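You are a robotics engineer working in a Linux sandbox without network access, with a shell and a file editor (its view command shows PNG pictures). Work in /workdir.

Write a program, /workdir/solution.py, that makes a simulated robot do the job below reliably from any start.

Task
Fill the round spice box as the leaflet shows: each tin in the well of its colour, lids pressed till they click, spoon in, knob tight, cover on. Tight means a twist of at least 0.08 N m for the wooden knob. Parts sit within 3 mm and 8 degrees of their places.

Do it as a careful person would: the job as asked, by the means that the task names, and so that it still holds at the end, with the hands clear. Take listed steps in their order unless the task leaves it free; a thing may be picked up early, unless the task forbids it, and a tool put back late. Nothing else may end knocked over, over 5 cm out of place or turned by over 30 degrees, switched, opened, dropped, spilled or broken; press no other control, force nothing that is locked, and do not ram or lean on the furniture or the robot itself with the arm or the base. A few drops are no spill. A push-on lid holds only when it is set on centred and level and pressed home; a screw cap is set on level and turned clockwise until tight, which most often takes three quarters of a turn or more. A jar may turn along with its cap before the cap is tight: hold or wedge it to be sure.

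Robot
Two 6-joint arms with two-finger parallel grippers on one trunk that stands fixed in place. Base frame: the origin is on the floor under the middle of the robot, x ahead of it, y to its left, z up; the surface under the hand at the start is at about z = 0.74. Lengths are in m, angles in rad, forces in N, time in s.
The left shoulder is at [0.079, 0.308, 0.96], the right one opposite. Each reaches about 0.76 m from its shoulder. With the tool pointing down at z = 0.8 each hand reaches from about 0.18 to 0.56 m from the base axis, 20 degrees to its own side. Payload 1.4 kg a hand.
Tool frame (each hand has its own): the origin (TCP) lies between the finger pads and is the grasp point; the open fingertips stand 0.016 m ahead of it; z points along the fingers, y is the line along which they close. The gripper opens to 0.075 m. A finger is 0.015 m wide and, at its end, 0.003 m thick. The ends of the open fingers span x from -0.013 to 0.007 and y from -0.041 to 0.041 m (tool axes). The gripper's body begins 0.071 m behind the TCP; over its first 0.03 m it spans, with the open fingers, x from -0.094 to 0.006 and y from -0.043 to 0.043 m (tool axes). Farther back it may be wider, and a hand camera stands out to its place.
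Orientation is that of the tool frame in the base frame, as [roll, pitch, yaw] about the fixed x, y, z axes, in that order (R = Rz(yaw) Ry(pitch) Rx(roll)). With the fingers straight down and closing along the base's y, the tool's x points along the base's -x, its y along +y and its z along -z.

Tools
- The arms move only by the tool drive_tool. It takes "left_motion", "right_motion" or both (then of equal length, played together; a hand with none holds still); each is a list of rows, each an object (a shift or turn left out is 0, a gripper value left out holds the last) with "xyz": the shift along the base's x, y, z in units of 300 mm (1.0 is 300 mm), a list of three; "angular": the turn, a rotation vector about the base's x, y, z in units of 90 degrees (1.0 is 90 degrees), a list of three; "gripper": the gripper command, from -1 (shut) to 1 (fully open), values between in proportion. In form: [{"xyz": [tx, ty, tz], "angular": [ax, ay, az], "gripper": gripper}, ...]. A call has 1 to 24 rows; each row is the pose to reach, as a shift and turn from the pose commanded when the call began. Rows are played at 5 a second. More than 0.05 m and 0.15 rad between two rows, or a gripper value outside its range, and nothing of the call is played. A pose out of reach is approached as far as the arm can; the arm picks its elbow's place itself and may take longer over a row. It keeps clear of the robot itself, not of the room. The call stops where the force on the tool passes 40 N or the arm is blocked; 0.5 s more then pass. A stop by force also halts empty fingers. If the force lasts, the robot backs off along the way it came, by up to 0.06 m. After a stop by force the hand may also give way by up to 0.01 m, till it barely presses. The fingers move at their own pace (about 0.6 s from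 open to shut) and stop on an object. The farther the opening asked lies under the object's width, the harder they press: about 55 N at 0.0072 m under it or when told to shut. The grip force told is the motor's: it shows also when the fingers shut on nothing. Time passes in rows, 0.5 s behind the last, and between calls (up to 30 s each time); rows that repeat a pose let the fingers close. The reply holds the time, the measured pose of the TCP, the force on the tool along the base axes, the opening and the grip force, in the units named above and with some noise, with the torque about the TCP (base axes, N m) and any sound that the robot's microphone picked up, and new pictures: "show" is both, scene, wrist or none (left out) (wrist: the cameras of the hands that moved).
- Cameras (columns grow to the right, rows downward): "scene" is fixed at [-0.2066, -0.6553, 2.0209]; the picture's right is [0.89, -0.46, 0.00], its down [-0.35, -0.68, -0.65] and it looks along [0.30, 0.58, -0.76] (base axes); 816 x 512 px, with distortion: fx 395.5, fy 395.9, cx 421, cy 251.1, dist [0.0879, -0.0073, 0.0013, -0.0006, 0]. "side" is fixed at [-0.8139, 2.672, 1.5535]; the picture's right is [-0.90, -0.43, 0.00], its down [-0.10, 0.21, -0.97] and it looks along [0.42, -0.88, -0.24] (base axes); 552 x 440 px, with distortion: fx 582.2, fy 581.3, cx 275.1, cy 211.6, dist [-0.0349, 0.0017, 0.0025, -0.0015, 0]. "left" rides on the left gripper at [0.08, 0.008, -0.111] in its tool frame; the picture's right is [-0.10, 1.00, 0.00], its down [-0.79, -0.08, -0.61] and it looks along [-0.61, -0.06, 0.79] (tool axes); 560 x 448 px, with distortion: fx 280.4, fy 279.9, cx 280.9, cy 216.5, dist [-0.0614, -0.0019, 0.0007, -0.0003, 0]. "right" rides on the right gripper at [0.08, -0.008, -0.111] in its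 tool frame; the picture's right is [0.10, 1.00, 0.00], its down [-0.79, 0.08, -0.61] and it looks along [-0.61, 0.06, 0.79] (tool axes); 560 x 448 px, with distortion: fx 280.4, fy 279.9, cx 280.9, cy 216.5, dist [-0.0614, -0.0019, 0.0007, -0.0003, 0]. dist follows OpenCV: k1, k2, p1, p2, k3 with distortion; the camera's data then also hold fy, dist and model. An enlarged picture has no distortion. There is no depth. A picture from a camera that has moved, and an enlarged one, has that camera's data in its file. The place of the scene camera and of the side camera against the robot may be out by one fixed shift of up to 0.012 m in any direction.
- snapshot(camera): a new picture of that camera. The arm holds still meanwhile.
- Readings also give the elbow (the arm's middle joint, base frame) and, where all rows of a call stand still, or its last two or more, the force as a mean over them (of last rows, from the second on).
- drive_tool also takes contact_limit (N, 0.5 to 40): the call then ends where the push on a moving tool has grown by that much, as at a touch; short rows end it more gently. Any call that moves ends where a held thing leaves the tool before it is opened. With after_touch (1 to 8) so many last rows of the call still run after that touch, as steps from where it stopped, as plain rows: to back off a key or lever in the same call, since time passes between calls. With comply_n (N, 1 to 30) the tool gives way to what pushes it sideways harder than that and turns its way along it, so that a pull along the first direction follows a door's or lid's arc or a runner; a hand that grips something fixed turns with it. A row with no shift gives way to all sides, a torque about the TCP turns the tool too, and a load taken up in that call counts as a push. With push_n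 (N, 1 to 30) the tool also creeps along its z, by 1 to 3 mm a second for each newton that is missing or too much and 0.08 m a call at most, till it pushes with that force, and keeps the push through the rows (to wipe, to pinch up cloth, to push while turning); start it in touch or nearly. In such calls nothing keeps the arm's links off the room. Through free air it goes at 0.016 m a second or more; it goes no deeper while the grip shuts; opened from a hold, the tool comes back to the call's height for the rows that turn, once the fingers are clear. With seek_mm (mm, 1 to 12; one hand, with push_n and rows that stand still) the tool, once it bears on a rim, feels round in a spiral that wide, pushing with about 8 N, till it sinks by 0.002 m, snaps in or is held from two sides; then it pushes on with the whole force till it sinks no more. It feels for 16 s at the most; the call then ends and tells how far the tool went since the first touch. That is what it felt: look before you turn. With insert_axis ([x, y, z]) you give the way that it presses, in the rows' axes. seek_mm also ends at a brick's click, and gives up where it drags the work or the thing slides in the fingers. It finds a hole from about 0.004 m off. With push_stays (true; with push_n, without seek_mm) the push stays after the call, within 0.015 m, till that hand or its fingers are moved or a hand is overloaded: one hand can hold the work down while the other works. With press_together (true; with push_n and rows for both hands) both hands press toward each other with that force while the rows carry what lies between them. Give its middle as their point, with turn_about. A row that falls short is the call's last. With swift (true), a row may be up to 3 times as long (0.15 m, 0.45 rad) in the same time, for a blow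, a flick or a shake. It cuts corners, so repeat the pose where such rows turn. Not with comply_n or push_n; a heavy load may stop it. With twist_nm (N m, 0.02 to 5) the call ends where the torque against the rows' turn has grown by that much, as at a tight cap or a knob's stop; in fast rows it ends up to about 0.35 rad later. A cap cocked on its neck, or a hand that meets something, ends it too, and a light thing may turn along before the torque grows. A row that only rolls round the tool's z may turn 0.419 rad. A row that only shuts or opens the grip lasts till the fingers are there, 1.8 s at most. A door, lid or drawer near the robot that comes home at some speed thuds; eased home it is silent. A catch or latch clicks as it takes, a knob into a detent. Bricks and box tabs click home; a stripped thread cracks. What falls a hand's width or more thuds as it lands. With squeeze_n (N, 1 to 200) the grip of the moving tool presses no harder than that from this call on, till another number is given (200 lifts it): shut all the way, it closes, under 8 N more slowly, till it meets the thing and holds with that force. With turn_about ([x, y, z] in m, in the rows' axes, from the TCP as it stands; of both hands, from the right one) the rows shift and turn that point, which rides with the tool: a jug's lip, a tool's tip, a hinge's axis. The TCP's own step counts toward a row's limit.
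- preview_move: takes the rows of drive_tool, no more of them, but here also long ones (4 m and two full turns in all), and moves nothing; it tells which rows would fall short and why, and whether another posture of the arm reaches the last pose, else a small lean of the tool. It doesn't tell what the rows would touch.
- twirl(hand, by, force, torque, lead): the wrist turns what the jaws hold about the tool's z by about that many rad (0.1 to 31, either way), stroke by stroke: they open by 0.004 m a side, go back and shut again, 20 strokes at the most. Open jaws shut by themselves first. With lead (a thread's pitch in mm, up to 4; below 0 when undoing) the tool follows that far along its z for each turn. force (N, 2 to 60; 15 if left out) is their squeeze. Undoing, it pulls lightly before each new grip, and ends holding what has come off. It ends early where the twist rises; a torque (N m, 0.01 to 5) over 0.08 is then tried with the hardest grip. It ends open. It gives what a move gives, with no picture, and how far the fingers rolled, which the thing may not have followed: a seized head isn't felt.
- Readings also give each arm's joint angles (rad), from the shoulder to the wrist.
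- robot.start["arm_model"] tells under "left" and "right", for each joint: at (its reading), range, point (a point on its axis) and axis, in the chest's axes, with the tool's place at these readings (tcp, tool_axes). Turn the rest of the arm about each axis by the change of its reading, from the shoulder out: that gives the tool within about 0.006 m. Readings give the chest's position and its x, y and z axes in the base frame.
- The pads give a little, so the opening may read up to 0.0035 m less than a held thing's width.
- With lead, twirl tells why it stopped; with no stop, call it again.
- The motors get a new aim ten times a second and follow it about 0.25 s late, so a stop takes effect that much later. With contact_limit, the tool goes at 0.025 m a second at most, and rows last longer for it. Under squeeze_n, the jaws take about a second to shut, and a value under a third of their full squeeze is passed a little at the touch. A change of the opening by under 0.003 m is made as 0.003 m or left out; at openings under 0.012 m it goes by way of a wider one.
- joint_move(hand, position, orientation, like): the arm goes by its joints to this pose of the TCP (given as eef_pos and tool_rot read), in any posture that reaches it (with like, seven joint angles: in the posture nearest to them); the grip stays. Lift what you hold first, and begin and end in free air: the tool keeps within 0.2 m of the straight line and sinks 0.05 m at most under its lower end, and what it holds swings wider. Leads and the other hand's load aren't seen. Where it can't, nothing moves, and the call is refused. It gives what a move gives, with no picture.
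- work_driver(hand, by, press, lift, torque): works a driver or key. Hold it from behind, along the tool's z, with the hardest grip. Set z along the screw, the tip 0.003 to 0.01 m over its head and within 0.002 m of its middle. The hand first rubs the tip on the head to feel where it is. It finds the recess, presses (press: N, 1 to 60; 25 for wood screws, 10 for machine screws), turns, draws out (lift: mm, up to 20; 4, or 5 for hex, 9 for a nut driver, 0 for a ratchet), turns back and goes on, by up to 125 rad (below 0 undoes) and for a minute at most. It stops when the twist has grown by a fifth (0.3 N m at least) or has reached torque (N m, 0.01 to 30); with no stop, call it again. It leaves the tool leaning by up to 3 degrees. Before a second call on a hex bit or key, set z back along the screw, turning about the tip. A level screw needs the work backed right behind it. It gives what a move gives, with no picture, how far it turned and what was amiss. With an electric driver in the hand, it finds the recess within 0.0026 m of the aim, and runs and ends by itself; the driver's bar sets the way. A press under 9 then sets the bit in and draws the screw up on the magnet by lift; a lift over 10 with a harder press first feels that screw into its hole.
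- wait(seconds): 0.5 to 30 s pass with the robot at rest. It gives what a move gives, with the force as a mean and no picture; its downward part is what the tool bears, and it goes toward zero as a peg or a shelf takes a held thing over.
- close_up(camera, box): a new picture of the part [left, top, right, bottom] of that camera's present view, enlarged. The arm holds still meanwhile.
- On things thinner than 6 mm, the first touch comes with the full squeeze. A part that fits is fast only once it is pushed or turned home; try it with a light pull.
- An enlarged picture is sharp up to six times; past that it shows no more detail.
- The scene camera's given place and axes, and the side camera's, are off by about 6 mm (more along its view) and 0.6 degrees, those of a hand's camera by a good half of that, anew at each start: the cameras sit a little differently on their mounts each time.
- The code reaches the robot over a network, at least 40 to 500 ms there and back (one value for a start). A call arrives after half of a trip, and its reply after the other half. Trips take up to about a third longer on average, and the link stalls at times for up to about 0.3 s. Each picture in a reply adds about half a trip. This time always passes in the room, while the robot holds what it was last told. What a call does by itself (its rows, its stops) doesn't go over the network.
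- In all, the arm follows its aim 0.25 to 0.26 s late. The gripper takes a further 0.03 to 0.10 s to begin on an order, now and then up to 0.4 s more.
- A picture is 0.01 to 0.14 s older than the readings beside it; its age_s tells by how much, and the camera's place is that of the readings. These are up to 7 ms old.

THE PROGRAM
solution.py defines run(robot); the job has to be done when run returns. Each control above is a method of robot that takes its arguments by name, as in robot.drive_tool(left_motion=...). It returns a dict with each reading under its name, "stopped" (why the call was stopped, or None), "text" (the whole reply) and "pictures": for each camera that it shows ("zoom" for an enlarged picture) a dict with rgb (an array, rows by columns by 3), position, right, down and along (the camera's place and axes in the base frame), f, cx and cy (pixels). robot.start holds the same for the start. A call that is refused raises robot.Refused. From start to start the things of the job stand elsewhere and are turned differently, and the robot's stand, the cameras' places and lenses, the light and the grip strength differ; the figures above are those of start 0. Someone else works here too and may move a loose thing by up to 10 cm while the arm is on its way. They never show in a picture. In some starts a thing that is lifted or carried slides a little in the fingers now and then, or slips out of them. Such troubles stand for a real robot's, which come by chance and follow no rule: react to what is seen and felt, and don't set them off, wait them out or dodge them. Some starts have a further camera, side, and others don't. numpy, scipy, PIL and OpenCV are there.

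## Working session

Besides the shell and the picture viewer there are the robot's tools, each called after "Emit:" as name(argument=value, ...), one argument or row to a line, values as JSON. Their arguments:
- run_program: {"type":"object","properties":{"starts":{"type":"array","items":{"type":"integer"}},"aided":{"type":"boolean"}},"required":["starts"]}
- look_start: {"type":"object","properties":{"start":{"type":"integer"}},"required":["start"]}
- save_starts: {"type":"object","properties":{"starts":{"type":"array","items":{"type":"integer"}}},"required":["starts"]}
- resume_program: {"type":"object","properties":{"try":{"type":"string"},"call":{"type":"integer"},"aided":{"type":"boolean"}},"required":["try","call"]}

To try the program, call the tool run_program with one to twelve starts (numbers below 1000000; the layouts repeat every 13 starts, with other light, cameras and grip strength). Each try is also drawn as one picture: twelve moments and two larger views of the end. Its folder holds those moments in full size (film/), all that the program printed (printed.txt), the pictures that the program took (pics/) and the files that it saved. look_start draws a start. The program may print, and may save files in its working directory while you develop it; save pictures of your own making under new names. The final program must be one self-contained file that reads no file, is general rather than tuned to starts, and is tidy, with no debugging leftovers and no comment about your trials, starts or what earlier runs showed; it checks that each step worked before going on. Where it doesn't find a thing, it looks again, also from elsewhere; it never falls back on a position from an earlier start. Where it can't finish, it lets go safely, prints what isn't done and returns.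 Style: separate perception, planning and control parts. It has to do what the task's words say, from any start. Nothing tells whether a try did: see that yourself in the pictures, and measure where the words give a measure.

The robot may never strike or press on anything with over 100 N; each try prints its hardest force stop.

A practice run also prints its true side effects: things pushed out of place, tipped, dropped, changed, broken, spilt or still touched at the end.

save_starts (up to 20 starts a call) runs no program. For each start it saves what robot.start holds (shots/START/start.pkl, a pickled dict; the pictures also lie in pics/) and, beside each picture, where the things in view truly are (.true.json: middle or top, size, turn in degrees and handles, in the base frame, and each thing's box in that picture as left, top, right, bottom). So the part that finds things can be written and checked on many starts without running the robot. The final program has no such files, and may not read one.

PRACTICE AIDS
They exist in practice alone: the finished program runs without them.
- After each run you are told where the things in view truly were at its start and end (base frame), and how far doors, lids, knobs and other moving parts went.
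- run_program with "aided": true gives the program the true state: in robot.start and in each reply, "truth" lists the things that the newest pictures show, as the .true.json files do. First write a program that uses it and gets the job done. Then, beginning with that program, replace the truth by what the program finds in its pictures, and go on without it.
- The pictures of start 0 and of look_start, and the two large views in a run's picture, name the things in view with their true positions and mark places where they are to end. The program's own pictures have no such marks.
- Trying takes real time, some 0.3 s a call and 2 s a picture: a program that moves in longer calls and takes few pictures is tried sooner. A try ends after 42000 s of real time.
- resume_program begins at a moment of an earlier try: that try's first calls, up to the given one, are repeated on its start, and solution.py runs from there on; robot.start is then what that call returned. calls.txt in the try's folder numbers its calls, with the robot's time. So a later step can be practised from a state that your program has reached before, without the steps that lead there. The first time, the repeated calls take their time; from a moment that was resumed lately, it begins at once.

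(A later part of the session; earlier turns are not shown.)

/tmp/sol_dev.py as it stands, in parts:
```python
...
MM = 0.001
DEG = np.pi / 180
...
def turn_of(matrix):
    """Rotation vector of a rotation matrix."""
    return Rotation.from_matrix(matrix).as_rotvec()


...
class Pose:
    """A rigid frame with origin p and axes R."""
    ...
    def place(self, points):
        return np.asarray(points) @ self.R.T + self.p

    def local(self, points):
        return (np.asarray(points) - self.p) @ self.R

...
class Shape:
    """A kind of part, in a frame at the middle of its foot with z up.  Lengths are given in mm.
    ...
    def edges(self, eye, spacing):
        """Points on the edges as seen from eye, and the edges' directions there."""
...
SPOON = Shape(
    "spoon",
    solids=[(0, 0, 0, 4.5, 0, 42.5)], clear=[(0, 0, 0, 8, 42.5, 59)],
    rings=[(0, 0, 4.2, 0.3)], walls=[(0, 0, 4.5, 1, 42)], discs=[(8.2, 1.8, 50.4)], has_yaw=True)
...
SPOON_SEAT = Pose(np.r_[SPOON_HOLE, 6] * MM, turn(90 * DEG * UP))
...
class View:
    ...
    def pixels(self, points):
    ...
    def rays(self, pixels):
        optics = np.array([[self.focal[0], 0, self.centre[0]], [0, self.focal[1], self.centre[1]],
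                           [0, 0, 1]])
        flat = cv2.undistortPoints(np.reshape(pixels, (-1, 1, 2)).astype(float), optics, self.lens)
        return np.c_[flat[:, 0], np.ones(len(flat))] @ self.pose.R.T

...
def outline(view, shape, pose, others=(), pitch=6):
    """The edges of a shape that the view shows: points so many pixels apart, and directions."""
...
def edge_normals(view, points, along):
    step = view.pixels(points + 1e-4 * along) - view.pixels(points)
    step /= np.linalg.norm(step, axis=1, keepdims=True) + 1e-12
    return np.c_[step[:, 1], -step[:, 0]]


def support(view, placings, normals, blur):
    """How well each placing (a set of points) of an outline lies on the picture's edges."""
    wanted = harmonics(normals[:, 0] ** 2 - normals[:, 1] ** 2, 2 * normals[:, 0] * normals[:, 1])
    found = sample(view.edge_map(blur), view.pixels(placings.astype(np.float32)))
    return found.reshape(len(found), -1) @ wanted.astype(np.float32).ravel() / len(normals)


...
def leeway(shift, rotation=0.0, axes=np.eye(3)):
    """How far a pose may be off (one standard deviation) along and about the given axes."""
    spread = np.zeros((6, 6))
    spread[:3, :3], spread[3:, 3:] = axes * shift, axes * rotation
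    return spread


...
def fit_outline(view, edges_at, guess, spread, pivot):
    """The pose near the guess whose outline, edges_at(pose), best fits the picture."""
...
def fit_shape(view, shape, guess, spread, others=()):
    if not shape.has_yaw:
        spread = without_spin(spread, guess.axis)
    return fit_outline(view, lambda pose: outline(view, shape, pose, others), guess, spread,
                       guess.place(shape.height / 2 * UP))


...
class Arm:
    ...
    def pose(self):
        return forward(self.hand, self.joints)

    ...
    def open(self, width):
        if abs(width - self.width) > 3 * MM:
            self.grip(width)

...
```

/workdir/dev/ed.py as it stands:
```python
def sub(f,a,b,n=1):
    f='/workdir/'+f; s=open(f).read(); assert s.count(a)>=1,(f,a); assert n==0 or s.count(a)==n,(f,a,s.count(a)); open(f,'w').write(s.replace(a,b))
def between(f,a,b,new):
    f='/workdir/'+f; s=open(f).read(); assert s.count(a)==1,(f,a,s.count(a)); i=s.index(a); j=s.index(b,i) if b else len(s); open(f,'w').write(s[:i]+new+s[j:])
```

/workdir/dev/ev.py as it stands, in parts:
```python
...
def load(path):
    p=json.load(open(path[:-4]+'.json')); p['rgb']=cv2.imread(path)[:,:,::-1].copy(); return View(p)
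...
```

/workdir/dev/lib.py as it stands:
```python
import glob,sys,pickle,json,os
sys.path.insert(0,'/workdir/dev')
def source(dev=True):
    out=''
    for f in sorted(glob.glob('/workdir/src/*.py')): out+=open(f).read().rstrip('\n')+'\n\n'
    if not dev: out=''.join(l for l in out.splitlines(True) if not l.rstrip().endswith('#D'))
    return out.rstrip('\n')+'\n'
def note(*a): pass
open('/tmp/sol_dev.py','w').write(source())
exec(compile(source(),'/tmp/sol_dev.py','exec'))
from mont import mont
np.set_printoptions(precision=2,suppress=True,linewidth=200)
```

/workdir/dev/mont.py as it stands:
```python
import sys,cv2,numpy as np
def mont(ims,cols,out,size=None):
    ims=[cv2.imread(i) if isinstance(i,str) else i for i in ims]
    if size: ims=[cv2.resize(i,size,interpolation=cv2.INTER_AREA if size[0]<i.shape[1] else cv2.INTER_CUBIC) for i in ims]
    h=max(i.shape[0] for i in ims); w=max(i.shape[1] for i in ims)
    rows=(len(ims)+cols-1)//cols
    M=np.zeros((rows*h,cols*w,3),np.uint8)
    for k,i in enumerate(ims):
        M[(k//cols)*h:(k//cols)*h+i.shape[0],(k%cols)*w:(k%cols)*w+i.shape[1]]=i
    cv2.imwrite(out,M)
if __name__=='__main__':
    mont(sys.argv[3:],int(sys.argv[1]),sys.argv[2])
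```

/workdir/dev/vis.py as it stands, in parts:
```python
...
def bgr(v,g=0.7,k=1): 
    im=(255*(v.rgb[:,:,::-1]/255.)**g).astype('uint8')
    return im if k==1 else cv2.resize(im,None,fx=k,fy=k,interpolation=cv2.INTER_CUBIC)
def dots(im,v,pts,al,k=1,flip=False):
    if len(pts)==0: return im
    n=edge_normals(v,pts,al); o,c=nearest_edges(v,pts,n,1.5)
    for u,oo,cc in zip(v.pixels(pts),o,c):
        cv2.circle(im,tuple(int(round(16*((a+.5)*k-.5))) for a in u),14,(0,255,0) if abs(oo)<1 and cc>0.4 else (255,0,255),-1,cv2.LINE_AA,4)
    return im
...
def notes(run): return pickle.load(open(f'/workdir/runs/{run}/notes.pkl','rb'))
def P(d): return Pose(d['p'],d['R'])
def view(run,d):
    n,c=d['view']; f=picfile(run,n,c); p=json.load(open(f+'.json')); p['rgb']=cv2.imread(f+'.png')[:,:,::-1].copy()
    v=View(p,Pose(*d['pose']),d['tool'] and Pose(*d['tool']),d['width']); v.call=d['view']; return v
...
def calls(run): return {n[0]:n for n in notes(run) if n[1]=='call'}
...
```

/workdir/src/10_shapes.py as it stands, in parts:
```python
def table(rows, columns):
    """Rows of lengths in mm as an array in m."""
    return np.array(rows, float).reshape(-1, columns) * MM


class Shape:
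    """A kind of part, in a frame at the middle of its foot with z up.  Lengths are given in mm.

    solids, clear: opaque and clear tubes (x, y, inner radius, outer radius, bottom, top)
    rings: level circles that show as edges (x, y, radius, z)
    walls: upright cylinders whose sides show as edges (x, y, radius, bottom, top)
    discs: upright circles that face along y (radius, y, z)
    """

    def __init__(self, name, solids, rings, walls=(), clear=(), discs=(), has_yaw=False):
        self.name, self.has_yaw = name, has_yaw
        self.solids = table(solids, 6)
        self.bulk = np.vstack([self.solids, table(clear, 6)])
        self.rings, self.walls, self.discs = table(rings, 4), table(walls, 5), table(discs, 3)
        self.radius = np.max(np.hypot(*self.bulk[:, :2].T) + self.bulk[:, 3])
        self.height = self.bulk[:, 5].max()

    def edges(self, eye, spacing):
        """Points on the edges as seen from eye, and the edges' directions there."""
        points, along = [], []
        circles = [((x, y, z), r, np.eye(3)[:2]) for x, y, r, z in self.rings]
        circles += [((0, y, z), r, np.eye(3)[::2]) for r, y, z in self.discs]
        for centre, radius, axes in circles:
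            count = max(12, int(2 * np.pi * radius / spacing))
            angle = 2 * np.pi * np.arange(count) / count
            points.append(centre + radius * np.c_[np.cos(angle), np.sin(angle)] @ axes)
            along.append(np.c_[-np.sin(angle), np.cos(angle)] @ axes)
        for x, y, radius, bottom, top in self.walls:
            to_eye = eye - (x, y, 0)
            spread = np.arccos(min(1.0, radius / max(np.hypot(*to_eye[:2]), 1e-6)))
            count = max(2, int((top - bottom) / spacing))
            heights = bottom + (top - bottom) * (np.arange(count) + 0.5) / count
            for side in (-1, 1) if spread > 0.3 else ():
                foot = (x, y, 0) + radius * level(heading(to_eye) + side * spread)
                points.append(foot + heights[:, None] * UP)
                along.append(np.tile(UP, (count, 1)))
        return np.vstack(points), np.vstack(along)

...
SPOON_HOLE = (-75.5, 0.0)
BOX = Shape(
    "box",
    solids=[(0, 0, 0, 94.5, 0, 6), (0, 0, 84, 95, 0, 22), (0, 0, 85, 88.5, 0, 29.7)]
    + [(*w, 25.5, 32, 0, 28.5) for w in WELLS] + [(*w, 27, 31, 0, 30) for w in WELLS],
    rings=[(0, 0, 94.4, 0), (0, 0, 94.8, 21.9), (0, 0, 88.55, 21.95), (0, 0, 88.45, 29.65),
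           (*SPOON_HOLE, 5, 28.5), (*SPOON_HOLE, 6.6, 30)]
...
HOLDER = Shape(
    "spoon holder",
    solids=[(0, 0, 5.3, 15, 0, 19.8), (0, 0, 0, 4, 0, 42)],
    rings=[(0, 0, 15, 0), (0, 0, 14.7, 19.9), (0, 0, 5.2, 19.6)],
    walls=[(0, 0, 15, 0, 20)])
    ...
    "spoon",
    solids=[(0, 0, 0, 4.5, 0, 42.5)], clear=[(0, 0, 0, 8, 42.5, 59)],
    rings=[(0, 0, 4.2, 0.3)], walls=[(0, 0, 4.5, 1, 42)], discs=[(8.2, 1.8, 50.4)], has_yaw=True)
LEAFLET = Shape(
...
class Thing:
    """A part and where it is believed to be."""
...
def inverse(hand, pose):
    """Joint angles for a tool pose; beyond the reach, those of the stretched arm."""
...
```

```bash
cd /workdir && cat dev/vis.py && cat dev/refine.py && cat dev/log.py && ls runs shots dev
```

```text
from lib import *
def tool_pose(r,h): return Pose(r[h+'_eef_pos'],Rotation.from_euler('xyz',r[h+'_tool_rot']).as_matrix())
def cam_pose(p): return Pose(p['position'],Rotation.from_matrix(np.array([p['right'],p['down'],p['along']]).T).as_matrix())
def bgr(v,g=0.7,k=1): 
    im=(255*(v.rgb[:,:,::-1]/255.)**g).astype('uint8')
    return im if k==1 else cv2.resize(im,None,fx=k,fy=k,interpolation=cv2.INTER_CUBIC)
def dots(im,v,pts,al,k=1,flip=False):
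    if len(pts)==0: return im
    n=edge_normals(v,pts,al); o,c=nearest_edges(v,pts,n,1.5)
    for u,oo,cc in zip(v.pixels(pts),o,c):
        cv2.circle(im,tuple(int(round(16*((a+.5)*k-.5))) for a in u),14,(0,255,0) if abs(oo)<1 and cc>0.4 else (255,0,255),-1,cv2.LINE_AA,4)
    return im
def label(im,t,y=14): 
    cv2.putText(im,t,(4,y),0,0.45,(0,0,0),3,cv2.LINE_AA); cv2.putText(im,t,(4,y),0,0.45,(255,255,255),1,cv2.LINE_AA); return im
def notes(run): return pickle.load(open(f'/workdir/runs/{run}/notes.pkl','rb'))
def P(d): return Pose(d['p'],d['R'])
def view(run,d):
    n,c=d['view']; f=picfile(run,n,c); p=json.load(open(f+'.json')); p['rgb']=cv2.imread(f+'.png')[:,:,::-1].copy()
    v=View(p,Pose(*d['pose']),d['tool'] and Pose(*d['tool']),d['width']); v.call=d['view']; return v
def truth(k): return json.load(open(f'/workdir/shots/{k%13}/pics/000_left.true.json'))['things']

@cache
def picmap(run):
    calls=[n[0] for n in notes(run) if n[1]=='call' and n[2] in('snapshot','close_up')]
    files=sorted((f[:-4] for f in glob.glob(f'/workdir/runs/{run}/pics/*.png') if not os.path.basename(f).startswith('000')),key=lambda f:int(os.path.basename(f).split('_')[0]))
    if len(files)!=len(calls): print('picture count differs',len(files),len(calls))
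    return dict(zip(calls[::-1],files[::-1]))
def picfile(run,n,c): return f'/workdir/runs/{run}/pics/000_{c}' if n==0 else picmap(run)[n]
SH={s.name:s for s in (BOX,TIN,LID,KNOB,COVER,HOLDER,SPOON,LEAFLET)}
def TH(d): return Thing(SH[d['shape']],P(d),d['name'],d['colour'])
def calls(run): return {n[0]:n for n in notes(run) if n[1]=='call'}
def raw(r,h):
    q=np.array(r[h+'_joint angles'])[[0,1,3,4,5,6]]; s=-1 if h=='left' else 1
    return np.array([s*q[0],q[1],q[2],q[3],s*(q[4]-np.pi/2),s*q[5]])
def aims_of(run):
    C=calls(run); cur={}; out={}
    for k in sorted(C):
        n=C[k]
        if n[2]=='joint_move': cur[n[3]['hand']]=Pose(n[3]['position'],Rotation.from_euler('xyz',n[3]['orientation']).as_matrix())
        if n[2]=='drive_tool':
            key=[x for x in n[3] if x.endswith('motion')][0]; h=key[:-7]; o=cur.get(h)
            if o is None: continue
            ps=[o.moved(np.array(r.get('xyz',[0,0,0]))*0.3,np.array(r.get('angular',[0,0,0]))*np.pi/2) for r in n[3][key]]
            out[k]=(h,inverse(h,o),np.array([inverse(h,p) for p in ps])); cur[h]=ps[-1]
    return out
from vis import *
import copy
def refine(shape,obs,fixed,rounds=4,spans=(4,3,2,1.5),groups=None):
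    """obs: list of [view,pose,others]; ring r,z and wall r are fitted; fixed: names held, like 'r0','z1','w0'; groups: ring index -> shared index"""
    sh=copy.deepcopy(shape); nr,nw,nd=len(sh.rings),len(sh.walls),len(sh.discs); groups=groups or {}
    names=[f'{c}{i}' for i in range(nr) for c in 'rz']+[f'w{i}' for i in range(nw)]+[f'{c}{i}' for i in range(nd) for c in 'dh']
    for span in spans:
        H=np.diag([1e6 if n in fixed else 0.5 for n in names]); g=np.zeros(len(names)); stat=np.zeros((nr+nw+nd,3))
        for o in obs:
            v,pose,others=o; pose=o[1]=fit_shape(v,sh,pose,leeway(0.8*MM,0.6*DEG),others).pose
            A=[];B=[];y=[];w=[]
            for i in range(nr+nw+nd):
                one=copy.copy(sh); one.rings=sh.rings[i:i+1]; one.walls=sh.walls[i-nr:i-nr+1] if nr<=i<nr+nw else sh.walls[:0]; one.discs=sh.discs[i-nr-nw:i-nr-nw+1] if i>=nr+nw else sh.discs[:0]
                try: pts,al=outline(v,one,pose,others,4)
                except ValueError: continue
                if len(pts)==0: continue
                n=edge_normals(v,pts,al); off,cl=nearest_edges(v,pts,n,span); rate=lambda d:((v.pixels(pts+d*1e-5)-v.pixels(pts))*n).sum(1)*100
                loc=pose.local(pts); b=np.zeros((len(pts),len(names))); j=groups.get(i,i)
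                if i<nr+nw:
                    c=(sh.rings[i] if i<nr else sh.walls[i-nr])[:2]; rad=np.c_[loc[:,:2]-c,0*off]
                else: rad=loc-(0,0,sh.discs[i-nr-nw,1])
                rad=rad/np.linalg.norm(rad,axis=1,keepdims=True)@pose.R.T
                if i<nr: b[:,2*j]=rate(rad); b[:,2*j+1]=rate(pose.axis)
                elif i<nr+nw: b[:,2*nr+i-nr]=rate(rad)
                else: k=2*nr+nw+2*(i-nr-nw); b[:,k]=rate(rad); b[:,k+1]=rate(pose.axis)
                A.append(np.c_[np.array([rate(e) for e in np.eye(3)]).T,np.array([rate(np.cross(e,pts-pose.p)*50) for e in np.eye(3)]).T]); B.append(b); y.append(off); w.append(cl/(1+(off/(0.6*span))**2)**2)
                stat[j]+=len(off),(cl*(abs(off)<1)).sum(),cl.sum()
            A,B,y,w=np.vstack(A),np.vstack(B),np.concatenate(y),np.concatenate(w)
            Hp=np.linalg.inv(A.T@(A*w[:,None])+1e-2*np.eye(6)); C=B.T@(A*w[:,None])
            H+=B.T@(B*w[:,None])-C@Hp@C.T; g+=B.T@(w*y)-C@Hp@A.T@(w*y)
        d=1.3*np.linalg.solve(H,g)*MM
        for i in range(nr): j=groups.get(i,i); sh.rings[i,2:]+=d[2*j:2*j+2]
        sh.walls[:,2]+=d[2*nr:2*nr+nw]; sh.discs+=d[2*nr+nw:].reshape(-1,2)
    print(sh.name,len(obs),'views')
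    for i in range(nr+nw+nd):
        if stat[i,0]: print('  ',i,*((shape.rings[i,2:]/MM,'->',sh.rings[i,2:]/MM) if i<nr else ('wall',shape.walls[i-nr,2]/MM,'-> %.2f'%(sh.walls[i-nr,2]/MM)) if i<nr+nw else ('disc',sh.discs[i-nr-nw]/MM)),'n %d hit %.2f clear %.2f'%(stat[i,0],stat[i,1]/stat[i,0],stat[i,2]/stat[i,0]))
    return sh
def cands(name,least,top=30):
    R=[r for r in pickle.load(open('/tmp/cand.pkl','rb')) if name in r[2] and r[2][name]['match']>least and max(r[2],key=lambda k:r[2][k]['match'])==name]
    O=[[view(run,n[2]),P(f[name]),()] for run,n,f in R]; O.sort(key=lambda o:-o[0].scale(o[1].p)); return O[:top]
def show(sh,O,k=1.0,cols=3,out='v/a.png',crop=True):
    ims=[]
    for v,p,oth in O:
        u=v.pixels(p.place(sh.skin)); lo=np.maximum(u.min(0)-15,0).astype(int); hi=np.minimum(u.max(0)+15,v.size).astype(int); kk=min(4,500/max(hi-lo))
        im=dots(bgr(v,0.75,kk),v,*outline(v,sh,p,oth,14/kk),kk); ims.append(im[int(lo[1]*kk):int(hi[1]*kk),int(lo[0]*kk):int(hi[0]*kk)])
    return ims
import sys; sys.path.insert(0,'/workdir/dev')
from vis import *
np.set_printoptions(precision=1,suppress=True,linewidth=220)
def f2(a): return np.array2string(np.array(a),precision=2,suppress_small=True,max_line_width=200)
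def show(run,lo=0,hi=99999,tags=None):
    for n in notes(run):
        if not lo<=n[0]<=hi or (tags and n[1] not in tags): continue
        c,t,*a=n
        if t=='call':
            if tags: print(c,a[0],'t',a[2].get('time_s'),[l for l in a[2]['text'].split('\n') if not l.startswith(('left','right','chest','time'))])
        elif t in('look','calibrate'): pass
        elif t=='follow':
            if tags: print(c,t,a[0][0],f2(a[1]),a[2].astype(int),a[4])
        elif t=='discover':
            if tags or a[4] is None: print(c,t,a[1],'%.2f'%a[2],a[3]['p']/MM,a[4] and a[4]['shape'])
        elif t=='scene':
            if tags: print(c,[(x['name'] or x['shape'],*(x['p']/MM).round().astype(int).tolist()) for x in a[0]])
        elif t=='plan': print(c,t,a[0]['name'] or a[0]['shape'],a[0]['p']/MM,a[1],'%.0f'%a[2],a[3] and a[3]['p']/MM)
        elif t in('inspect','held','base','seated'):
            d=a[2]['p']-a[1]['p']; print(c,t,a[1]['name'] or a[1]['shape'],'m %.2f n %d'%(a[2]['match'],a[2]['count']),'d',d/MM,'lean',turn_between(UP,a[2]['R'][:,2])[:2]/DEG,'err',f2(a[2]['error']/MM))
        elif t=='gripped': print(c,t,a[0],'w %.1f'%(a[1]/MM),'pinch at',(P(a[2]).place(PINCH)-a[3]['p'])/MM,'q',(inverse(a[0],P(a[2]))/DEG).round())
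        elif t=='jog': print(c,t,f2(a[1]),'->',f2(a[2]))
        else: print(c,t,*a)
if __name__=='__main__':
    a=sys.argv; show(a[1],int(a[2]) if a[2:] else 0,int(a[3]) if a[3:] else 99999,a[4].split(',') if a[4:] else None)
dev:
aimlog.py
base.py
boxfit.py
build.py
cal.py
chain.py
ed.py
ev.py
fing.py
fric.py
hook.py
kin.py
lib.py
log.py
map.py
meas.py
mont.py
plant.pkl
plant.py
play.py
refine.py
stiff.py
vis.py
x_dither.py
x_job.py
x_knob.py
x_survey.py

runs:
002_start0
003_start0
004_start0
005_start0
006_start0
007_start0
008_start0
008_start2
009_start0
009_start10
009_start8
010_start0
011_start12
011_start2
011_start5
011_start8
012_start12
012_start2
012_start8
013_start0
014_start0
015_start0
016_start0
017_start0

shots:
0
1
10
11
12
2
3
4
5
6
7
8
9
```

View /workdir/start0/pics/000_scene.png

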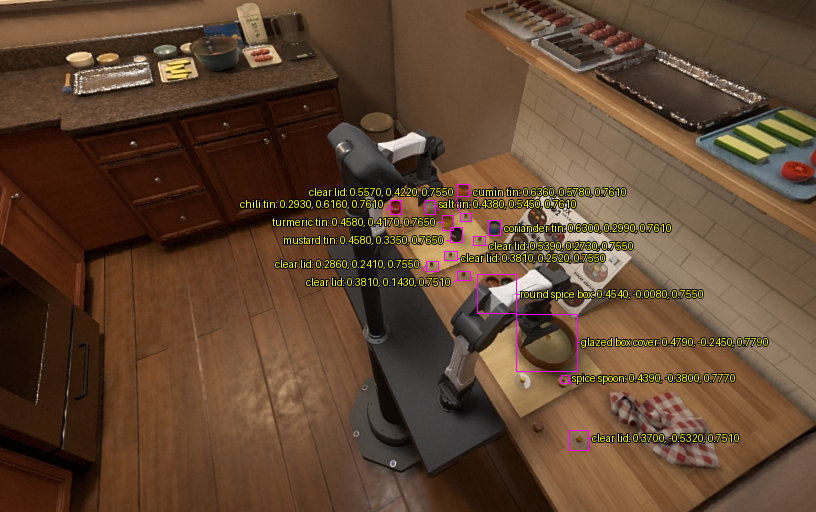

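```bash
cd /workdir && python dev/log.py 015_start0 0 32 && cat > /tmp/sp.py <<'E'
import sys; sys.path.insert(0,'/workdir/dev')
from refine import *
N=[n for n in notes('015_start0') if n[1] in('inspect','held','seated') and n[3]['shape']=='spoon']
ims=[]
for n in [N[0],N[1],N[-2],N[-1]]:
    v=view('015_start0',n[2]); p=P(n[4])
    u=v.pixels(p.place(SPOON.skin)); lo=np.maximum(u.min(0)-25,0).astype(int); hi=np.minimum(u.max(0)+25,v.size).astype(int); kk=min(6,520/max(hi-lo))
    im=bgr(v,0.7,kk); a=im[int(lo[1]*kk):int(hi[1]*kk),int(lo[0]*kk):int(hi[0]*kk)].copy()
    im=dots(im,v,*outline(v,SPOON,p,(),14/kk),kk); ims+=[a,im[int(lo[1]*kk):int(hi[1]*kk),int(lo[0]*kk):int(hi[0]*kk)]]
    print(n[0],p.local(v.pose.p)/MM)
mont(ims,4) if 'cols' not in mont.__code__.co_varnames else mont(ims,cols=4)
E
python /tmp/sp.py; grep -n "def mont" -A12 dev/lib.py dev/mont.py
```

```text
0 plan spoon [ 440.5 -381.4  745.9] right 8 None
4 inspect spoon holder m 0.86 n 92 d [-2.2 -1.4  0.3] lean [-0.6 -1.7] err [0.25 0.07 0.52]
4 inspect spoon m 0.72 n 48 d [-0.7  0.1  0. ] lean [-0.2  0.3] err [0.36 0.08 0.53]
5 correct right [-0.1 -0.2 -1.3  0.1  0.1 -0. ]
6 gripped right w 15.1 pinch at [-0.2  0.1 52.5] q [-11.  36.  96.  40.  -1. -12.]
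9 held spoon m 0.75 n 68 d [-0.  -1.2  1.1] lean [-1.9  0.5] err [0.06 0.37 0.51]
9 base box m 0.90 n 833 d [-0.5  0.2  0.4] lean [0.2 0.1] err [0.03 0.05 0.11]
9 base box m 0.91 n 833 d [-0.  0. -0.] lean [0.2 0.1] err [0.03 0.05 0.11]
12 held spoon m 0.71 n 69 d [-0.2  0.4  0.1] lean [ 0.8 -1.9] err [0.38 0.07 0.5 ]
12 base box m 0.88 n 1018 d [ 1.8 -0.9  1. ] lean [0.  0.1] err [0.04 0.02 0.05]
12 base box m 0.88 n 1003 d [ 0. -0. -0.] lean [0.  0.1] err [0.04 0.02 0.05]
12 correct right [ 1.9 -2.9  0.  -0.4  1.6 -0.5]
13 jog [ 0.    0.    0.    0.    0.7  -0.81] -> [ 0.17  0.05  0.02 -0.02  0.74 -0.58]
14 held spoon m 0.76 n 70 d [-0.5 -0.1  0.8] lean [ 0.4 -2.4] err [0.38 0.06 0.49]
14 base box m 0.88 n 1028 d [-1.2  1.3 -0.6] lean [0.  0.1] err [0.04 0.02 0.05]
14 base box m 0.88 n 1036 d [-0.  0.  0.] lean [0.  0.1] err [0.04 0.02 0.05]
14 correct right [ 0.5  0.4  0.   0.1  2.  -0.9]
15 jog [0.   0.   0.   0.   0.   0.41] -> [-0.08 -0.05  0.09 -0.11  0.    0.37]
16 held spoon m 0.73 n 68 d [-0.3  0.   0.6] lean [ 0.5 -2.9] err [0.38 0.06 0.49]
16 base box m 0.88 n 1021 d [ 0.6 -0.4  0.1] lean [0.1 0.1] err [0.04 0.02 0.05]
16 base box m 0.88 n 1021 d [ 0.  0. -0.] lean [0.1 0.1] err [0.04 0.02 0.05]
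16 correct right [ 1.   0.2  0.   0.1  2.5 -0.5]
17 jog [ 0.    0.    0.   -0.21  0.   -0.54] -> [-0.05  0.02 -0.03  0.07 -0.11 -0.56]
18 held spoon m 0.74 n 70 d [-0.4 -0.1  0.6] lean [ 0.4 -2.9] err [0.38 0.06 0.49]
18 base box m 0.88 n 1017 d [-0.3 -0.2 -0.1] lean [0.1 0.2] err [0.04 0.02 0.05]
18 base box m 0.88 n 1023 d [-0.  0.  0.] lean [0.1 0.2] err [0.04 0.02 0.05]
18 correct right [ 1.5  0.9  0.   0.3  2.5 -1.1]
19 jog [ 0.    0.    0.   -0.31  0.    0.  ] -> [ 0.03 -0.01 -0.06 -0.38  0.09 -0.02]
20 held spoon m 0.68 n 66 d [ 0.2  0.  -0.1] lean [ 0.6 -3.3] err [0.39 0.07 0.49]
20 base box m 0.89 n 1024 d [ 0.1 -0.1  0.3] lean [0.  0.2] err [0.04 0.02 0.05]
20 base box m 0.89 n 1023 d [ 0. -0. -0.] lean [0.  0.2] err [0.04 0.02 0.05]
20 correct right [-0.6 -0.8  0.   0.   2.8 -1.1]
21 jog [ 0.    0.    0.    0.18  0.   -0.15] -> [ 0.02  0.   -0.08  0.59 -0.02 -0.09]
22 held spoon m 0.75 n 70 d [-0.4 -0.   0.5] lean [ 0.3 -2.8] err [0.38 0.06 0.49]
22 base box m 0.89 n 1017 d [-0.2  0.3 -0.1] lean [0.1 0.2] err [0.04 0.02 0.05]
22 base box m 0.89 n 1022 d [ 0.  0. -0.] lean [0.1 0.2] err [0.04 0.02 0.05]
22 correct right [ 2.1  1.4  0.   0.4  2.3 -1.2]
23 jog [ 0.    0.    0.   -0.48  0.   -0.27] -> [ 0.01  0.04 -0.09 -0.47  0.   -0.33]
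24 held spoon m 0.72 n 66 d [ 0.1 -0.  -0.2] lean [ 0.5 -3.4] err [0.39 0.07 0.49]
24 base box m 0.89 n 1035 d [0.2 0.2 0.1] lean [0.1 0.2] err [0.04 0.02 0.05]
24 base box m 0.89 n 1030 d [-0. -0.  0.] lean [0.1 0.2] err [0.04 0.02 0.05]
24 correct right [-0.1 -0.1  0.   0.3  2.8 -1.6]
25 dipped [-1.9  2.4 17.5]
26 lowered [0.  0.9 2.2]
30 base box m 0.89 n 978 d [ 0.3 -0.1  0.6] lean [0.1 0.1] err [0.04 0.02 0.05]
30 base box m 0.89 n 972 d [-0.  0.  0.] lean [0.1 0.1] err [0.04 0.02 0.05]
30 seated spoon m 0.65 n 61 d [-1.7  0.5  0.1] lean [-0.1  1. ] err [0.58 0.07 1.02]
30 plan knob [ 277.5 -457.6  738.2] right 0 None
picture count differs 22 21
4 [ -5.72  91.48 192.1 ]
9 [ -7.29  96.12 155.64]
24 [ -6.2   88.27 157.23]
30 [ -5.71  91.32 184.96]
dev/mont.py:2:def mont(ims,cols,out,size=None):
dev/mont.py-3-    ims=[cv2.imread(i) if isinstance(i,str) else i for i in ims]
dev/mont.py-4-    if size: ims=[cv2.resize(i,size,interpolation=cv2.INTER_AREA if size[0]<i.shape[1] else cv2.INTER_CUBIC) for i in ims]
dev/mont.py-5-    h=max(i.shape[0] for i in ims); w=max(i.shape[1] for i in ims)
dev/mont.py-6-    rows=(len(ims)+cols-1)//cols
dev/mont.py-7-    M=np.zeros((rows*h,cols*w,3),np.uint8)
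dev/mont.py-8-    for k,i in enumerate(ims):
dev/mont.py-9-        M[(k//cols)*h:(k//cols)*h+i.shape[0],(k%cols)*w:(k%cols)*w+i.shape[1]]=i
dev/mont.py-10-    cv2.imwrite(out,M)
dev/mont.py-11-if __name__=='__main__':
dev/mont.py-12-    mont(sys.argv[3:],int(sys.argv[1]),sys.argv[2])Traceback (most recent call last):
  File "/tmp/sp.py", line 11, in <module>
    mont(ims,4) if 'cols' not in mont.__code__.co_varnames else mont(ims,cols=4)
                                                                ~~~~^^^^^^^^^^^^
TypeError: mont() missing 1 required positional argument: 'out'
```

```bash
cd /workdir && sed -i 's/^mont(ims,4).*/mont(ims,4,"v\/a.png")/' /tmp/sp.py && python /tmp/sp.py >/dev/null
```

```text
(no output)
```

View /workdir/v/a.png

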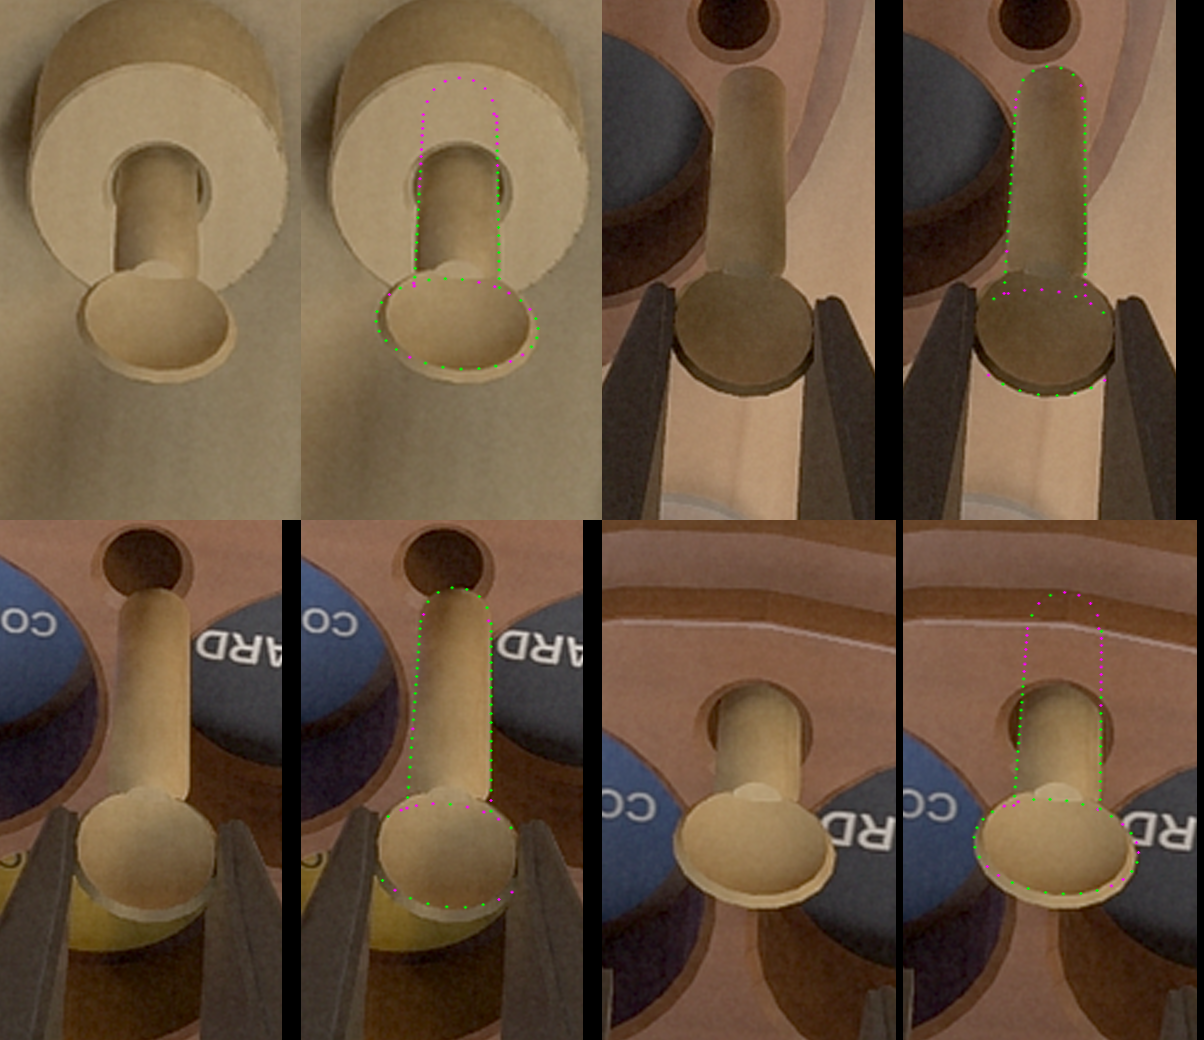

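```bash
cd /workdir && cat > /tmp/sp2.py <<'E'
import sys; sys.path.insert(0,'/workdir/dev')
from refine import *
np.set_printoptions(precision=2,suppress=True)
run='015_start0'; NN=notes(run)
N=[n for n in NN if n[1] in('inspect','held','seated') and n[3]['shape']=='spoon']
hold=[n for n in NN if n[1]=='inspect' and n[3]['shape']=='spoon holder'][0]
base=[n for n in NN if n[1]=='base' and n[0]==30][-1]
obs=[(view(run,N[0][2]),Pose(hold[4]['p'],SPOON_SEAT.R)),(view(run,N[-1][2]),P(base[4])@SPOON_SEAT)]
ims=[]
for v,p in obs:
    han=Shape('h',solids=[(0,0,0,4.5,0,42.5)],rings=[],walls=[(0,0,4.5,26,42)])
    p=fit_outline(v,lambda q:outline(v,han,q),p,leeway(0.3*MM,DEG),p.p).pose
    for r0,y0,z0 in ((7.5,2.5,50.5),(8.4,1.5,50.5)):
        best=[]
        for r in np.arange(r0-0.4,r0+0.41,0.1):
          for z in np.arange(47,54,0.15):
            for x in np.arange(-1,1.01,0.2):
                sh=Shape('d',solids=[(0,0,0,.1,0,.1)],rings=[],discs=[(r,y0,z)])
                pts,al=sh.edges(np.ones(3),0.7*MM); pts=p.place(pts+(x*MM,0,0)); al=al@p.R.T
                best.append((float(support(v,pts[None],edge_normals(v,pts,al),1)[0]),r,z,x))
        print(y0,np.array(max(best)))
E
python /tmp/sp2.py; grep -h -A12 '"spice spoon"' shots/0/pics/000_scene.true.json | tr -d ' \n' | cut -c1-400
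```

```text
picture count differs 22 21
2.5 [ 0.54  7.9  51.35 -0.4 ]
1.5 [ 0.54  8.   49.7  -0.4 ]
2.5 [ 0.57  7.9  51.05 -0.6 ]
1.5 [ 0.61  8.2  49.4  -0.4 ]
{"time_s":0.0,"things":[{"name":"roundspicebox","centre":[0.454,-0.008,0.755],"size":[0.19,0.19,0.03],"yaw":-90.0,"tilt":0,"foot_top_z":[0.74,0.77],"box":[477,274,516,313]},{"name":"turmerictin","centre":[0.458,0.417,0.765],"size":[0.05,0.05,0.042],"yaw":-90.0,"tilt":0,"foot_top_z":[0.744,0.786],"box":[442,215,453,230]},{"name":"chilitin","centre":[0.293,0.616,0.761],"size":[0.05,0.05,0.042],"yaw"
```

```bash
cd /workdir && cat > /tmp/sp3.py <<'E'
import sys; sys.path.insert(0,'/workdir/dev')
from refine import *
np.set_printoptions(precision=2,suppress=True)
run='015_start0'; NN=notes(run)
N=[n for n in NN if n[1] in('inspect','held','seated') and n[3]['shape']=='spoon']
hold=[n for n in NN if n[1]=='inspect' and n[3]['shape']=='spoon holder'][0]
base=[n for n in NN if n[1]=='base' and n[0]==30][-1]
obs=[(N[0],Pose(hold[4]['p'],SPOON_SEAT.R),(0,0),[(87,322),(229,322),(158,277),(158,369)],[(77,324),(236,326),(157,268),(157,382)]),
 (N[-1],P(base[4])@SPOON_SEAT,(602,520),[(684,845),(828,847),(756,799),(756,893)],[(674,846),(836,850),(755,791),(755,905)])]
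for n,p,o,inner,outer in obs:
    v=view(run,n[2]); u=v.pixels(P(n[4]).place(SPOON.skin)); lo=np.maximum(u.min(0)-25,0).astype(int); hi=np.minimum(u.max(0)+25,v.size).astype(int); kk=min(6,520/max(hi-lo))
    for name,px in (('in',inner),('out',outer)):
      for y in (0,2.5):
        uv=(np.array(px)-o+(lo*kk).astype(int)+.5)/kk-.5
        r=v.rays(uv)@p.R; e=p.local(v.pose.p); X=(e+r*((y*MM-e[1])/r[:,1:2]))/MM
        print(n[0],name,y,'x',X[:2,0],'r %.2f'%(abs(X[0,0]-X[1,0])/2),'z',X[2:,2],'zc %.2f rz %.2f'%(X[2:,2].mean(),abs(X[2,2]-X[3,2])/2))
E
python /tmp/sp3.py; python - <<'E'
import json
for t in json.load(open('/workdir/shots/0/pics/000_scene.true.json'))['things']:
    if 'spoon' in t['name'] or 'cover' in t['name'] or 'knob' in t['name']: print(t)
E
```

```text
picture count differs 22 21
4 in 0 x [-6.69  8.04] r 7.37 z [37.99 55.4 ] zc 46.69 rz 8.71
4 in 2.5 x [-6.67  7.65] r 7.16 z [42.23 59.17] zc 50.70 rz 8.47
4 out 0 x [-7.69  8.76] r 8.23 z [36.16 57.68] zc 46.92 rz 10.76
4 out 2.5 x [-7.65  8.35] r 8.00 z [40.46 61.38] zc 50.92 rz 10.46
30 in 0 x [-6.35  8.41] r 7.38 z [37.52 54.86] zc 46.19 rz 8.67
30 in 2.5 x [-6.32  8.03] r 7.17 z [41.66 58.52] zc 50.09 rz 8.43
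30 out 0 x [-7.35  9.23] r 8.29 z [35.94 56.91] zc 46.43 rz 10.49
30 out 2.5 x [-7.29  8.83] r 8.06 z [40.12 60.51] zc 50.32 rz 10.20
{'name': 'spice spoon', 'centre': [0.439, -0.38, 0.777], 'size': [0.016, 0.009, 0.059], 'yaw': -90.0, 'tilt': 0, 'foot_top_z': [0.748, 0.807], 'box': [561, 375, 568, 383]}
{'name': 'glazed box cover', 'centre': [0.479, -0.245, 0.779], 'size': [0.19, 0.19, 0.062], 'yaw': -90.0, 'tilt': 0, 'foot_top_z': [0.748, 0.81], 'box': [516, 314, 577, 371]}
```

```bash
cd /workdir && cat > /tmp/e.py <<'E'
import sys; sys.path.insert(0,'/workdir/dev')
from ed import *
f='src/10_shapes.py'
sub(f,"    discs: upright circles that face along y (radius, y, z)","    ovals: upright ellipses that face along y (half width, half height, y, z)")
sub(f,"clear=(), discs=(), has_yaw","clear=(), ovals=(), has_yaw")
sub(f,"self.rings, self.walls, self.discs = table(rings, 4), table(walls, 5), table(discs, 3)","self.rings, self.walls, self.ovals = table(rings, 4), table(walls, 5), table(ovals, 4)")
between(f,"        circles = [((x, y, z), r, np.eye(3)[:2])","        for x, y, radius, bottom, top in self.walls:","""        loops = [((x, y, z), r * np.eye(3)[:2]) for x, y, r, z in self.rings]
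        loops += [((0, y, z), np.array([(a, 0, 0), (0, 0, b)])) for a, b, y, z in self.ovals]
        for centre, axes in loops:
            count = max(12, int(2 * np.pi * axes.max() / spacing))
            angle = 2 * np.pi * np.arange(count) / count
            points.append(centre + np.c_[np.cos(angle), np.sin(angle)] @ axes)
            along.append(np.c_[-np.sin(angle), np.cos(angle)] @ axes / axes.max())
""")
sub(f,"""    solids=[(0, 0, 0, 4.5, 0, 42.5)], clear=[(0, 0, 0, 8, 42.5, 59)],
    rings=[(0, 0, 4.2, 0.3)], walls=[(0, 0, 4.5, 1, 42)], discs=[(8.2, 1.8, 50.4)], has_yaw=True)""",
"""    solids=[(0, 0, 0, 4.5, 0, 40)], clear=[(0, 0, 0, 8, 40, 59)],
    rings=[(0, 0, 4.2, 0.3)], walls=[(0, 0, 4.5, 1, 37)],
    ovals=[(7.2, 8.45, 2.3, 50.1), (8.1, 10.2, 1.8, 49.5)], has_yaw=True)""")
sub(f,"""(0, 0, 85, 88.5, 0, 29.7)]
""","""(0, 0, 85, 88.5, 0, 29.7),
            (*SPOON_HOLE, 5.5, 12, 0, 29)]
""")
E
python /tmp/e.py; sed -n 28,36p src/10_shapes.py; cat dev/ed.py; cat > /tmp/sp4.py <<'E'
import sys; sys.path.insert(0,'/workdir/dev')
from refine import *
np.set_printoptions(precision=2,suppress=True)
run='015_start0'; NN=notes(run)
N=[n for n in NN if n[1] in('inspect','held','seated') and n[3]['shape']=='spoon']
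g=[n for n in NN if n[1]=='gripped'][0]; anchor=P(g[4]).inverse()@P(g[5])
hold=[n for n in NN if n[1]=='inspect' and n[3]['shape']=='spoon holder'][0]
base=[n for n in NN if n[1]=='base' and n[0]==30][-1]
ims=[]
for n in N:
    v=view(run,n[2]); oth=[]
    if n[1]=='held':
        guess=v.tool@anchor; loose=leeway(np.array([2, 0.7, 2]) * MM, np.array([0.7, 4, 1]) * DEG, v.tool.R)
        f=fit_shape(v,SPOON,guess,loose); f=fit_shape(v,SPOON,f.pose,loose/3)
    else:
        oth=[Thing(HOLDER,P(hold[4]))] if n[1]=='inspect' else [Thing(BOX,P(base[4]))]
        guess=Pose(hold[4]['p'],SPOON_SEAT.R) if n[1]=='inspect' else P(base[4])@SPOON_SEAT
        f=fit_shape(v,SPOON,guess,leeway(0.6*MM,np.array([1.5,1.5,8])*DEG),oth)
    print(n[0],'%.2f'%f.match,f.count,(f.pose.p-guess.p)/MM,turn_of(f.pose.R@guess.R.T)/DEG)
E
python /tmp/sp4.py
```

```text
        loops += [((0, y, z), np.array([(a, 0, 0), (0, 0, b)])) for a, b, y, z in self.ovals]
        for centre, axes in loops:
            count = max(12, int(2 * np.pi * axes.max() / spacing))
            angle = 2 * np.pi * np.arange(count) / count
            points.append(centre + np.c_[np.cos(angle), np.sin(angle)] @ axes)
            along.append(np.c_[-np.sin(angle), np.cos(angle)] @ axes / axes.max())
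        for x, y, radius, bottom, top in self.walls:
            to_eye = eye - (x, y, 0)
            spread = np.arccos(min(1.0, radius / max(np.hypot(*to_eye[:2]), 1e-6)))

def sub(f,a,b,n=1):
    f='/workdir/'+f; s=open(f).read(); assert s.count(a)>=1,(f,a); assert n==0 or s.count(a)==n,(f,a,s.count(a)); open(f,'w').write(s.replace(a,b))
def between(f,a,b,new):
    f='/workdir/'+f; s=open(f).read(); assert s.count(a)==1,(f,a,s.count(a)); i=s.index(a); j=s.index(b,i) if b else len(s); open(f,'w').write(s[:i]+new+s[j:])
picture count differs 22 21
4 0.85 70 [-0.73  0.14  0.08] [-0.17  0.94 -0.48]
9 0.82 86 [ 0.1  -1.19  0.62] [-1.14 -0.01  0.36]
12 0.76 87 [-1.5   0.41  1.35] [ 0.57  0.72 -0.04]
14 0.79 87 [-1.73  0.27  1.54] [0.44 0.76 0.17]
16 0.81 87 [-1.78  0.31  1.63] [ 0.53  0.69 -0.08]
18 0.85 87 [-1.69  0.31  1.42] [0.53 0.81 0.11]
20 0.77 84 [-1.39  0.33  0.94] [0.45 0.96 0.16]
22 0.78 86 [-1.69  0.34  1.45] [0.52 0.79 0.1 ]
24 0.80 82 [-1.32  0.34  0.9 ] [0.44 0.95 0.18]
30 0.85 76 [-0.5   0.64  0.01] [-0.04  0.5   0.38]
```

```bash
cd /workdir && python dev/log.py 014_start0 0 999 seated,dipped,lowered,pressed,plan,gripped | cut -c1-170; cat runs/014_start0/printed.txt | tail -5 | cut -c1-300; ls runs/014_start0 | head -30
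```

```text
87 plan turmeric [456.8 420.2 742.3] left 15 None
92 gripped left w 49.3 pinch at [-0.8 -1.1 33.7] q [ 16.  38. 100.  28.  -3.  -4.]
100 dipped [-1.1  0.  20. ]
101 lowered [-1.6 -0.7 -1.2]
105 seated turmeric m 0.74 n 158 d [ 0.1  0.4 -0. ] lean [-0.1 -0.2] err [0.19 0.19 0.21]
105 plan mint [262.8 -66.1 737.9] left 15 None
110 gripped left w 49.0 pinch at [-1.1  1.2 33.3] q [-61.  39.  97.  28.   1.  -1.]
130 dipped [-1.2 -0.5 16.3]
131 lowered [ 0.  -0.5  0.1]
135 seated mint m 0.92 n 156 d [ 0.5  0.5 -0.7] lean [ 0.1 -0.1] err [0.27 0.09 0.23]
135 plan salt [434. 550. 740.] left 22 None
141 gripped left w 49.0 pinch at [ 0.1 -0.6 33.6] q [33. 40. 98. 20. -0.  3.]
164 dipped [-1.4  0.8 17.3]
165 lowered [ 0.5 -0.2  0.6]
169 seated salt m 0.86 n 154 d [-0.2 -0.6  0.1] lean [-0.2  0. ] err [0.19 0.23 0.21]
169 plan cumin [631.7 583.6 735.1] left 40 [454.7 418.8 740.7]
178 gripped left w 49.0 pinch at [ 0.6 -0.3 32.8] q [25. 69. 48. 22. -4. -2.]
184 plan cumin [464.1 422.5 741.3] left 15 None
188 gripped left w 49.0 pinch at [-0.3 -1.7 31.7] q [16. 40. 97. 28. -2. -4.]
196 dipped [-0.9  0.8 19.7]
197 lowered [-1.   0.5  0.1]
201 seated cumin m 0.82 n 156 d [-0.5  0.4 -0.1] lean [ 0.  -0.1] err [0.15 0.24 0.23]
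201 plan chili [291.9 619.4 743. ] left 28 None
206 gripped left w 49.0 pinch at [-1.  -1.8 33.1] q [ 54.  26. 123.   2.   0.   5.]
215 dipped [-1.1  0.2 17.3]
216 lowered [ 0.6 -0.9  1.8]
220 seated chili m 0.81 n 154 d [-0.3 -1.3 -0.2] lean [-0.7  0.1] err [0.15 0.3  0.19]
220 plan mustard [458.9 334.  741.5] left 15 None
225 gripped left w 49.3 pinch at [-1.6 -1.1 31.6] q [  5.  36. 104.  26.   0.   5.]
247 dipped [-0.3  0.6 17.1]
248 lowered [0.2 0.3 0.9]
252 seated mustard m 0.85 n 157 d [ 0.2  0.7 -0.3] lean [0.  0.2] err [0.26 0.11 0.23]
252 plan coriander [631.5 302.9 740.7] left 34 None
258 gripped left w 49.0 pinch at [ 0.1 -0.2 34.6] q [-0. 56. 72. 19.  0.  0.]
281 dipped [-0.3  0.7 19.7]
282 lowered [-0.3 -0.8 -0.8]
286 seated coriander m 0.79 n 155 d [-0.1 -0.8  0.1] lean [-0.2 -0.1] err [0.29 0.2  0.18]
286 plan lid [377.3 142.1 737.8] left 15 None
291 gripped left w 13.3 pinch at [ 0.8  0.  18.2] q [-26.  31. 117.  17.   1.   4.]
309 dipped [-0.5 -0.3  2.7]
310 pressed 8 [-1.   1.   0.1] False [-0.2, -1.3, 5.0]
311 pressed 16 [-2.   0.7 -1.8] False [-0.2, -1.0, 14.3]
312 pressed 24 [-3.   0.4 -4.4] False [-3.3, 3.0, 21.5]
313 pressed 32 [ -7.1   2.8 -12. ] False [-2.1, 1.3, 28.3]
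317 seated lid m 0.70 n 302 d [0.3 0.  0.2] lean [-0.2 -0.1] err [0.11 0.09 0.19]
317 plan lid [380.7 250.8 742.5] left 15 None
322 gripped left w 13.3 pinch at [ 1.7 -0.7 18.2] q [ -9.  26. 126.  14.  -1.   1.]
345 dipped [-0.2 -0.2  0.5]
346 pressed 8 [-0.8 -0.4 -0.3] False [1.3, -0.5, 6.6]
347 pressed 16 [-1.9 -0.7 -2.5] False [-7.2, 4.0, 12.4]
348 pressed 24 [-2.6 -1.1 -5.2] False [-4.9, 4.1, 21.6]
349 pressed 32 [ -7.1   0.4 -13.2] False [-3.6, 2.6, 28.4]
353 seated lid m 0.78 n 304 d [ 0.5 -0.6 -0.1] lean [-0.1 -0.1] err [0.1  0.09 0.18]
353 plan lid [538.7 275.6 745.4] left 22 None
359 gripped left w 13.3 pinch at [ 0.3  0.8 18.1] q [-3. 47. 88. 23. -1. -3.]
  File "solution.py", line 1540, in sight
    raise Trouble(f"the {base} is not seen under the hand")
<run_path>.Trouble: the box is not seen under the hand

calls 362 real s 847 cpu 85
calls.txt
ck_105.pkl
ck_135.pkl
ck_169.pkl
ck_201.pkl
ck_220.pkl
ck_252.pkl
ck_286.pkl
ck_317.pkl
ck_353.pkl
ck_87.pkl
film
film.png
notes.pkl
pics
printed.txt
solution.py
```

```bash
cd /workdir && python - <<'E'
import sys; sys.path.insert(0,'/workdir/dev')
from vis import *
for run in ('016_start0','017_start0'):
    C=calls(run)
    for k in sorted(C)[-8:]:
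        n=C[k]
        if n[2]=='drive_tool' and n[4]['stopped']: print(run,k,repr(n[4]['stopped']),[l for l in n[4]['text'].split('\n') if not l.startswith(('left','right','chest','time'))])
E
cat dev/lib.py | head -30; cat dev/build.py
```

```text
import glob,sys,pickle,json,os
sys.path.insert(0,'/workdir/dev')
def source(dev=True):
    out=''
    for f in sorted(glob.glob('/workdir/src/*.py')): out+=open(f).read().rstrip('\n')+'\n\n'
    if not dev: out=''.join(l for l in out.splitlines(True) if not l.rstrip().endswith('#D'))
    return out.rstrip('\n')+'\n'
def note(*a): pass
open('/tmp/sol_dev.py','w').write(source())
exec(compile(source(),'/tmp/sol_dev.py','exec'))
from mont import mont
np.set_printoptions(precision=2,suppress=True,linewidth=200)
import sys,glob
def source(dev=True):
    out=''
    for f in sorted(glob.glob('/workdir/src/*.py')): out+=open(f).read().rstrip('\n')+'\n\n'
    if not dev: out=''.join(l for l in out.splitlines(True) if not l.rstrip().endswith('#D'))
    return out.rstrip('\n')+'\n'
if __name__=='__main__':
    if sys.argv[1:]==['final']: s=source(False)
    else: s=source()+''.join('\n'+open(f).read() for f in sys.argv[1:])+open('/workdir/dev/hook.py').read()
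    compile(s,'solution.py','exec'); open('/workdir/solution.py','w').write(s); print(len(s.splitlines()),'lines')
```

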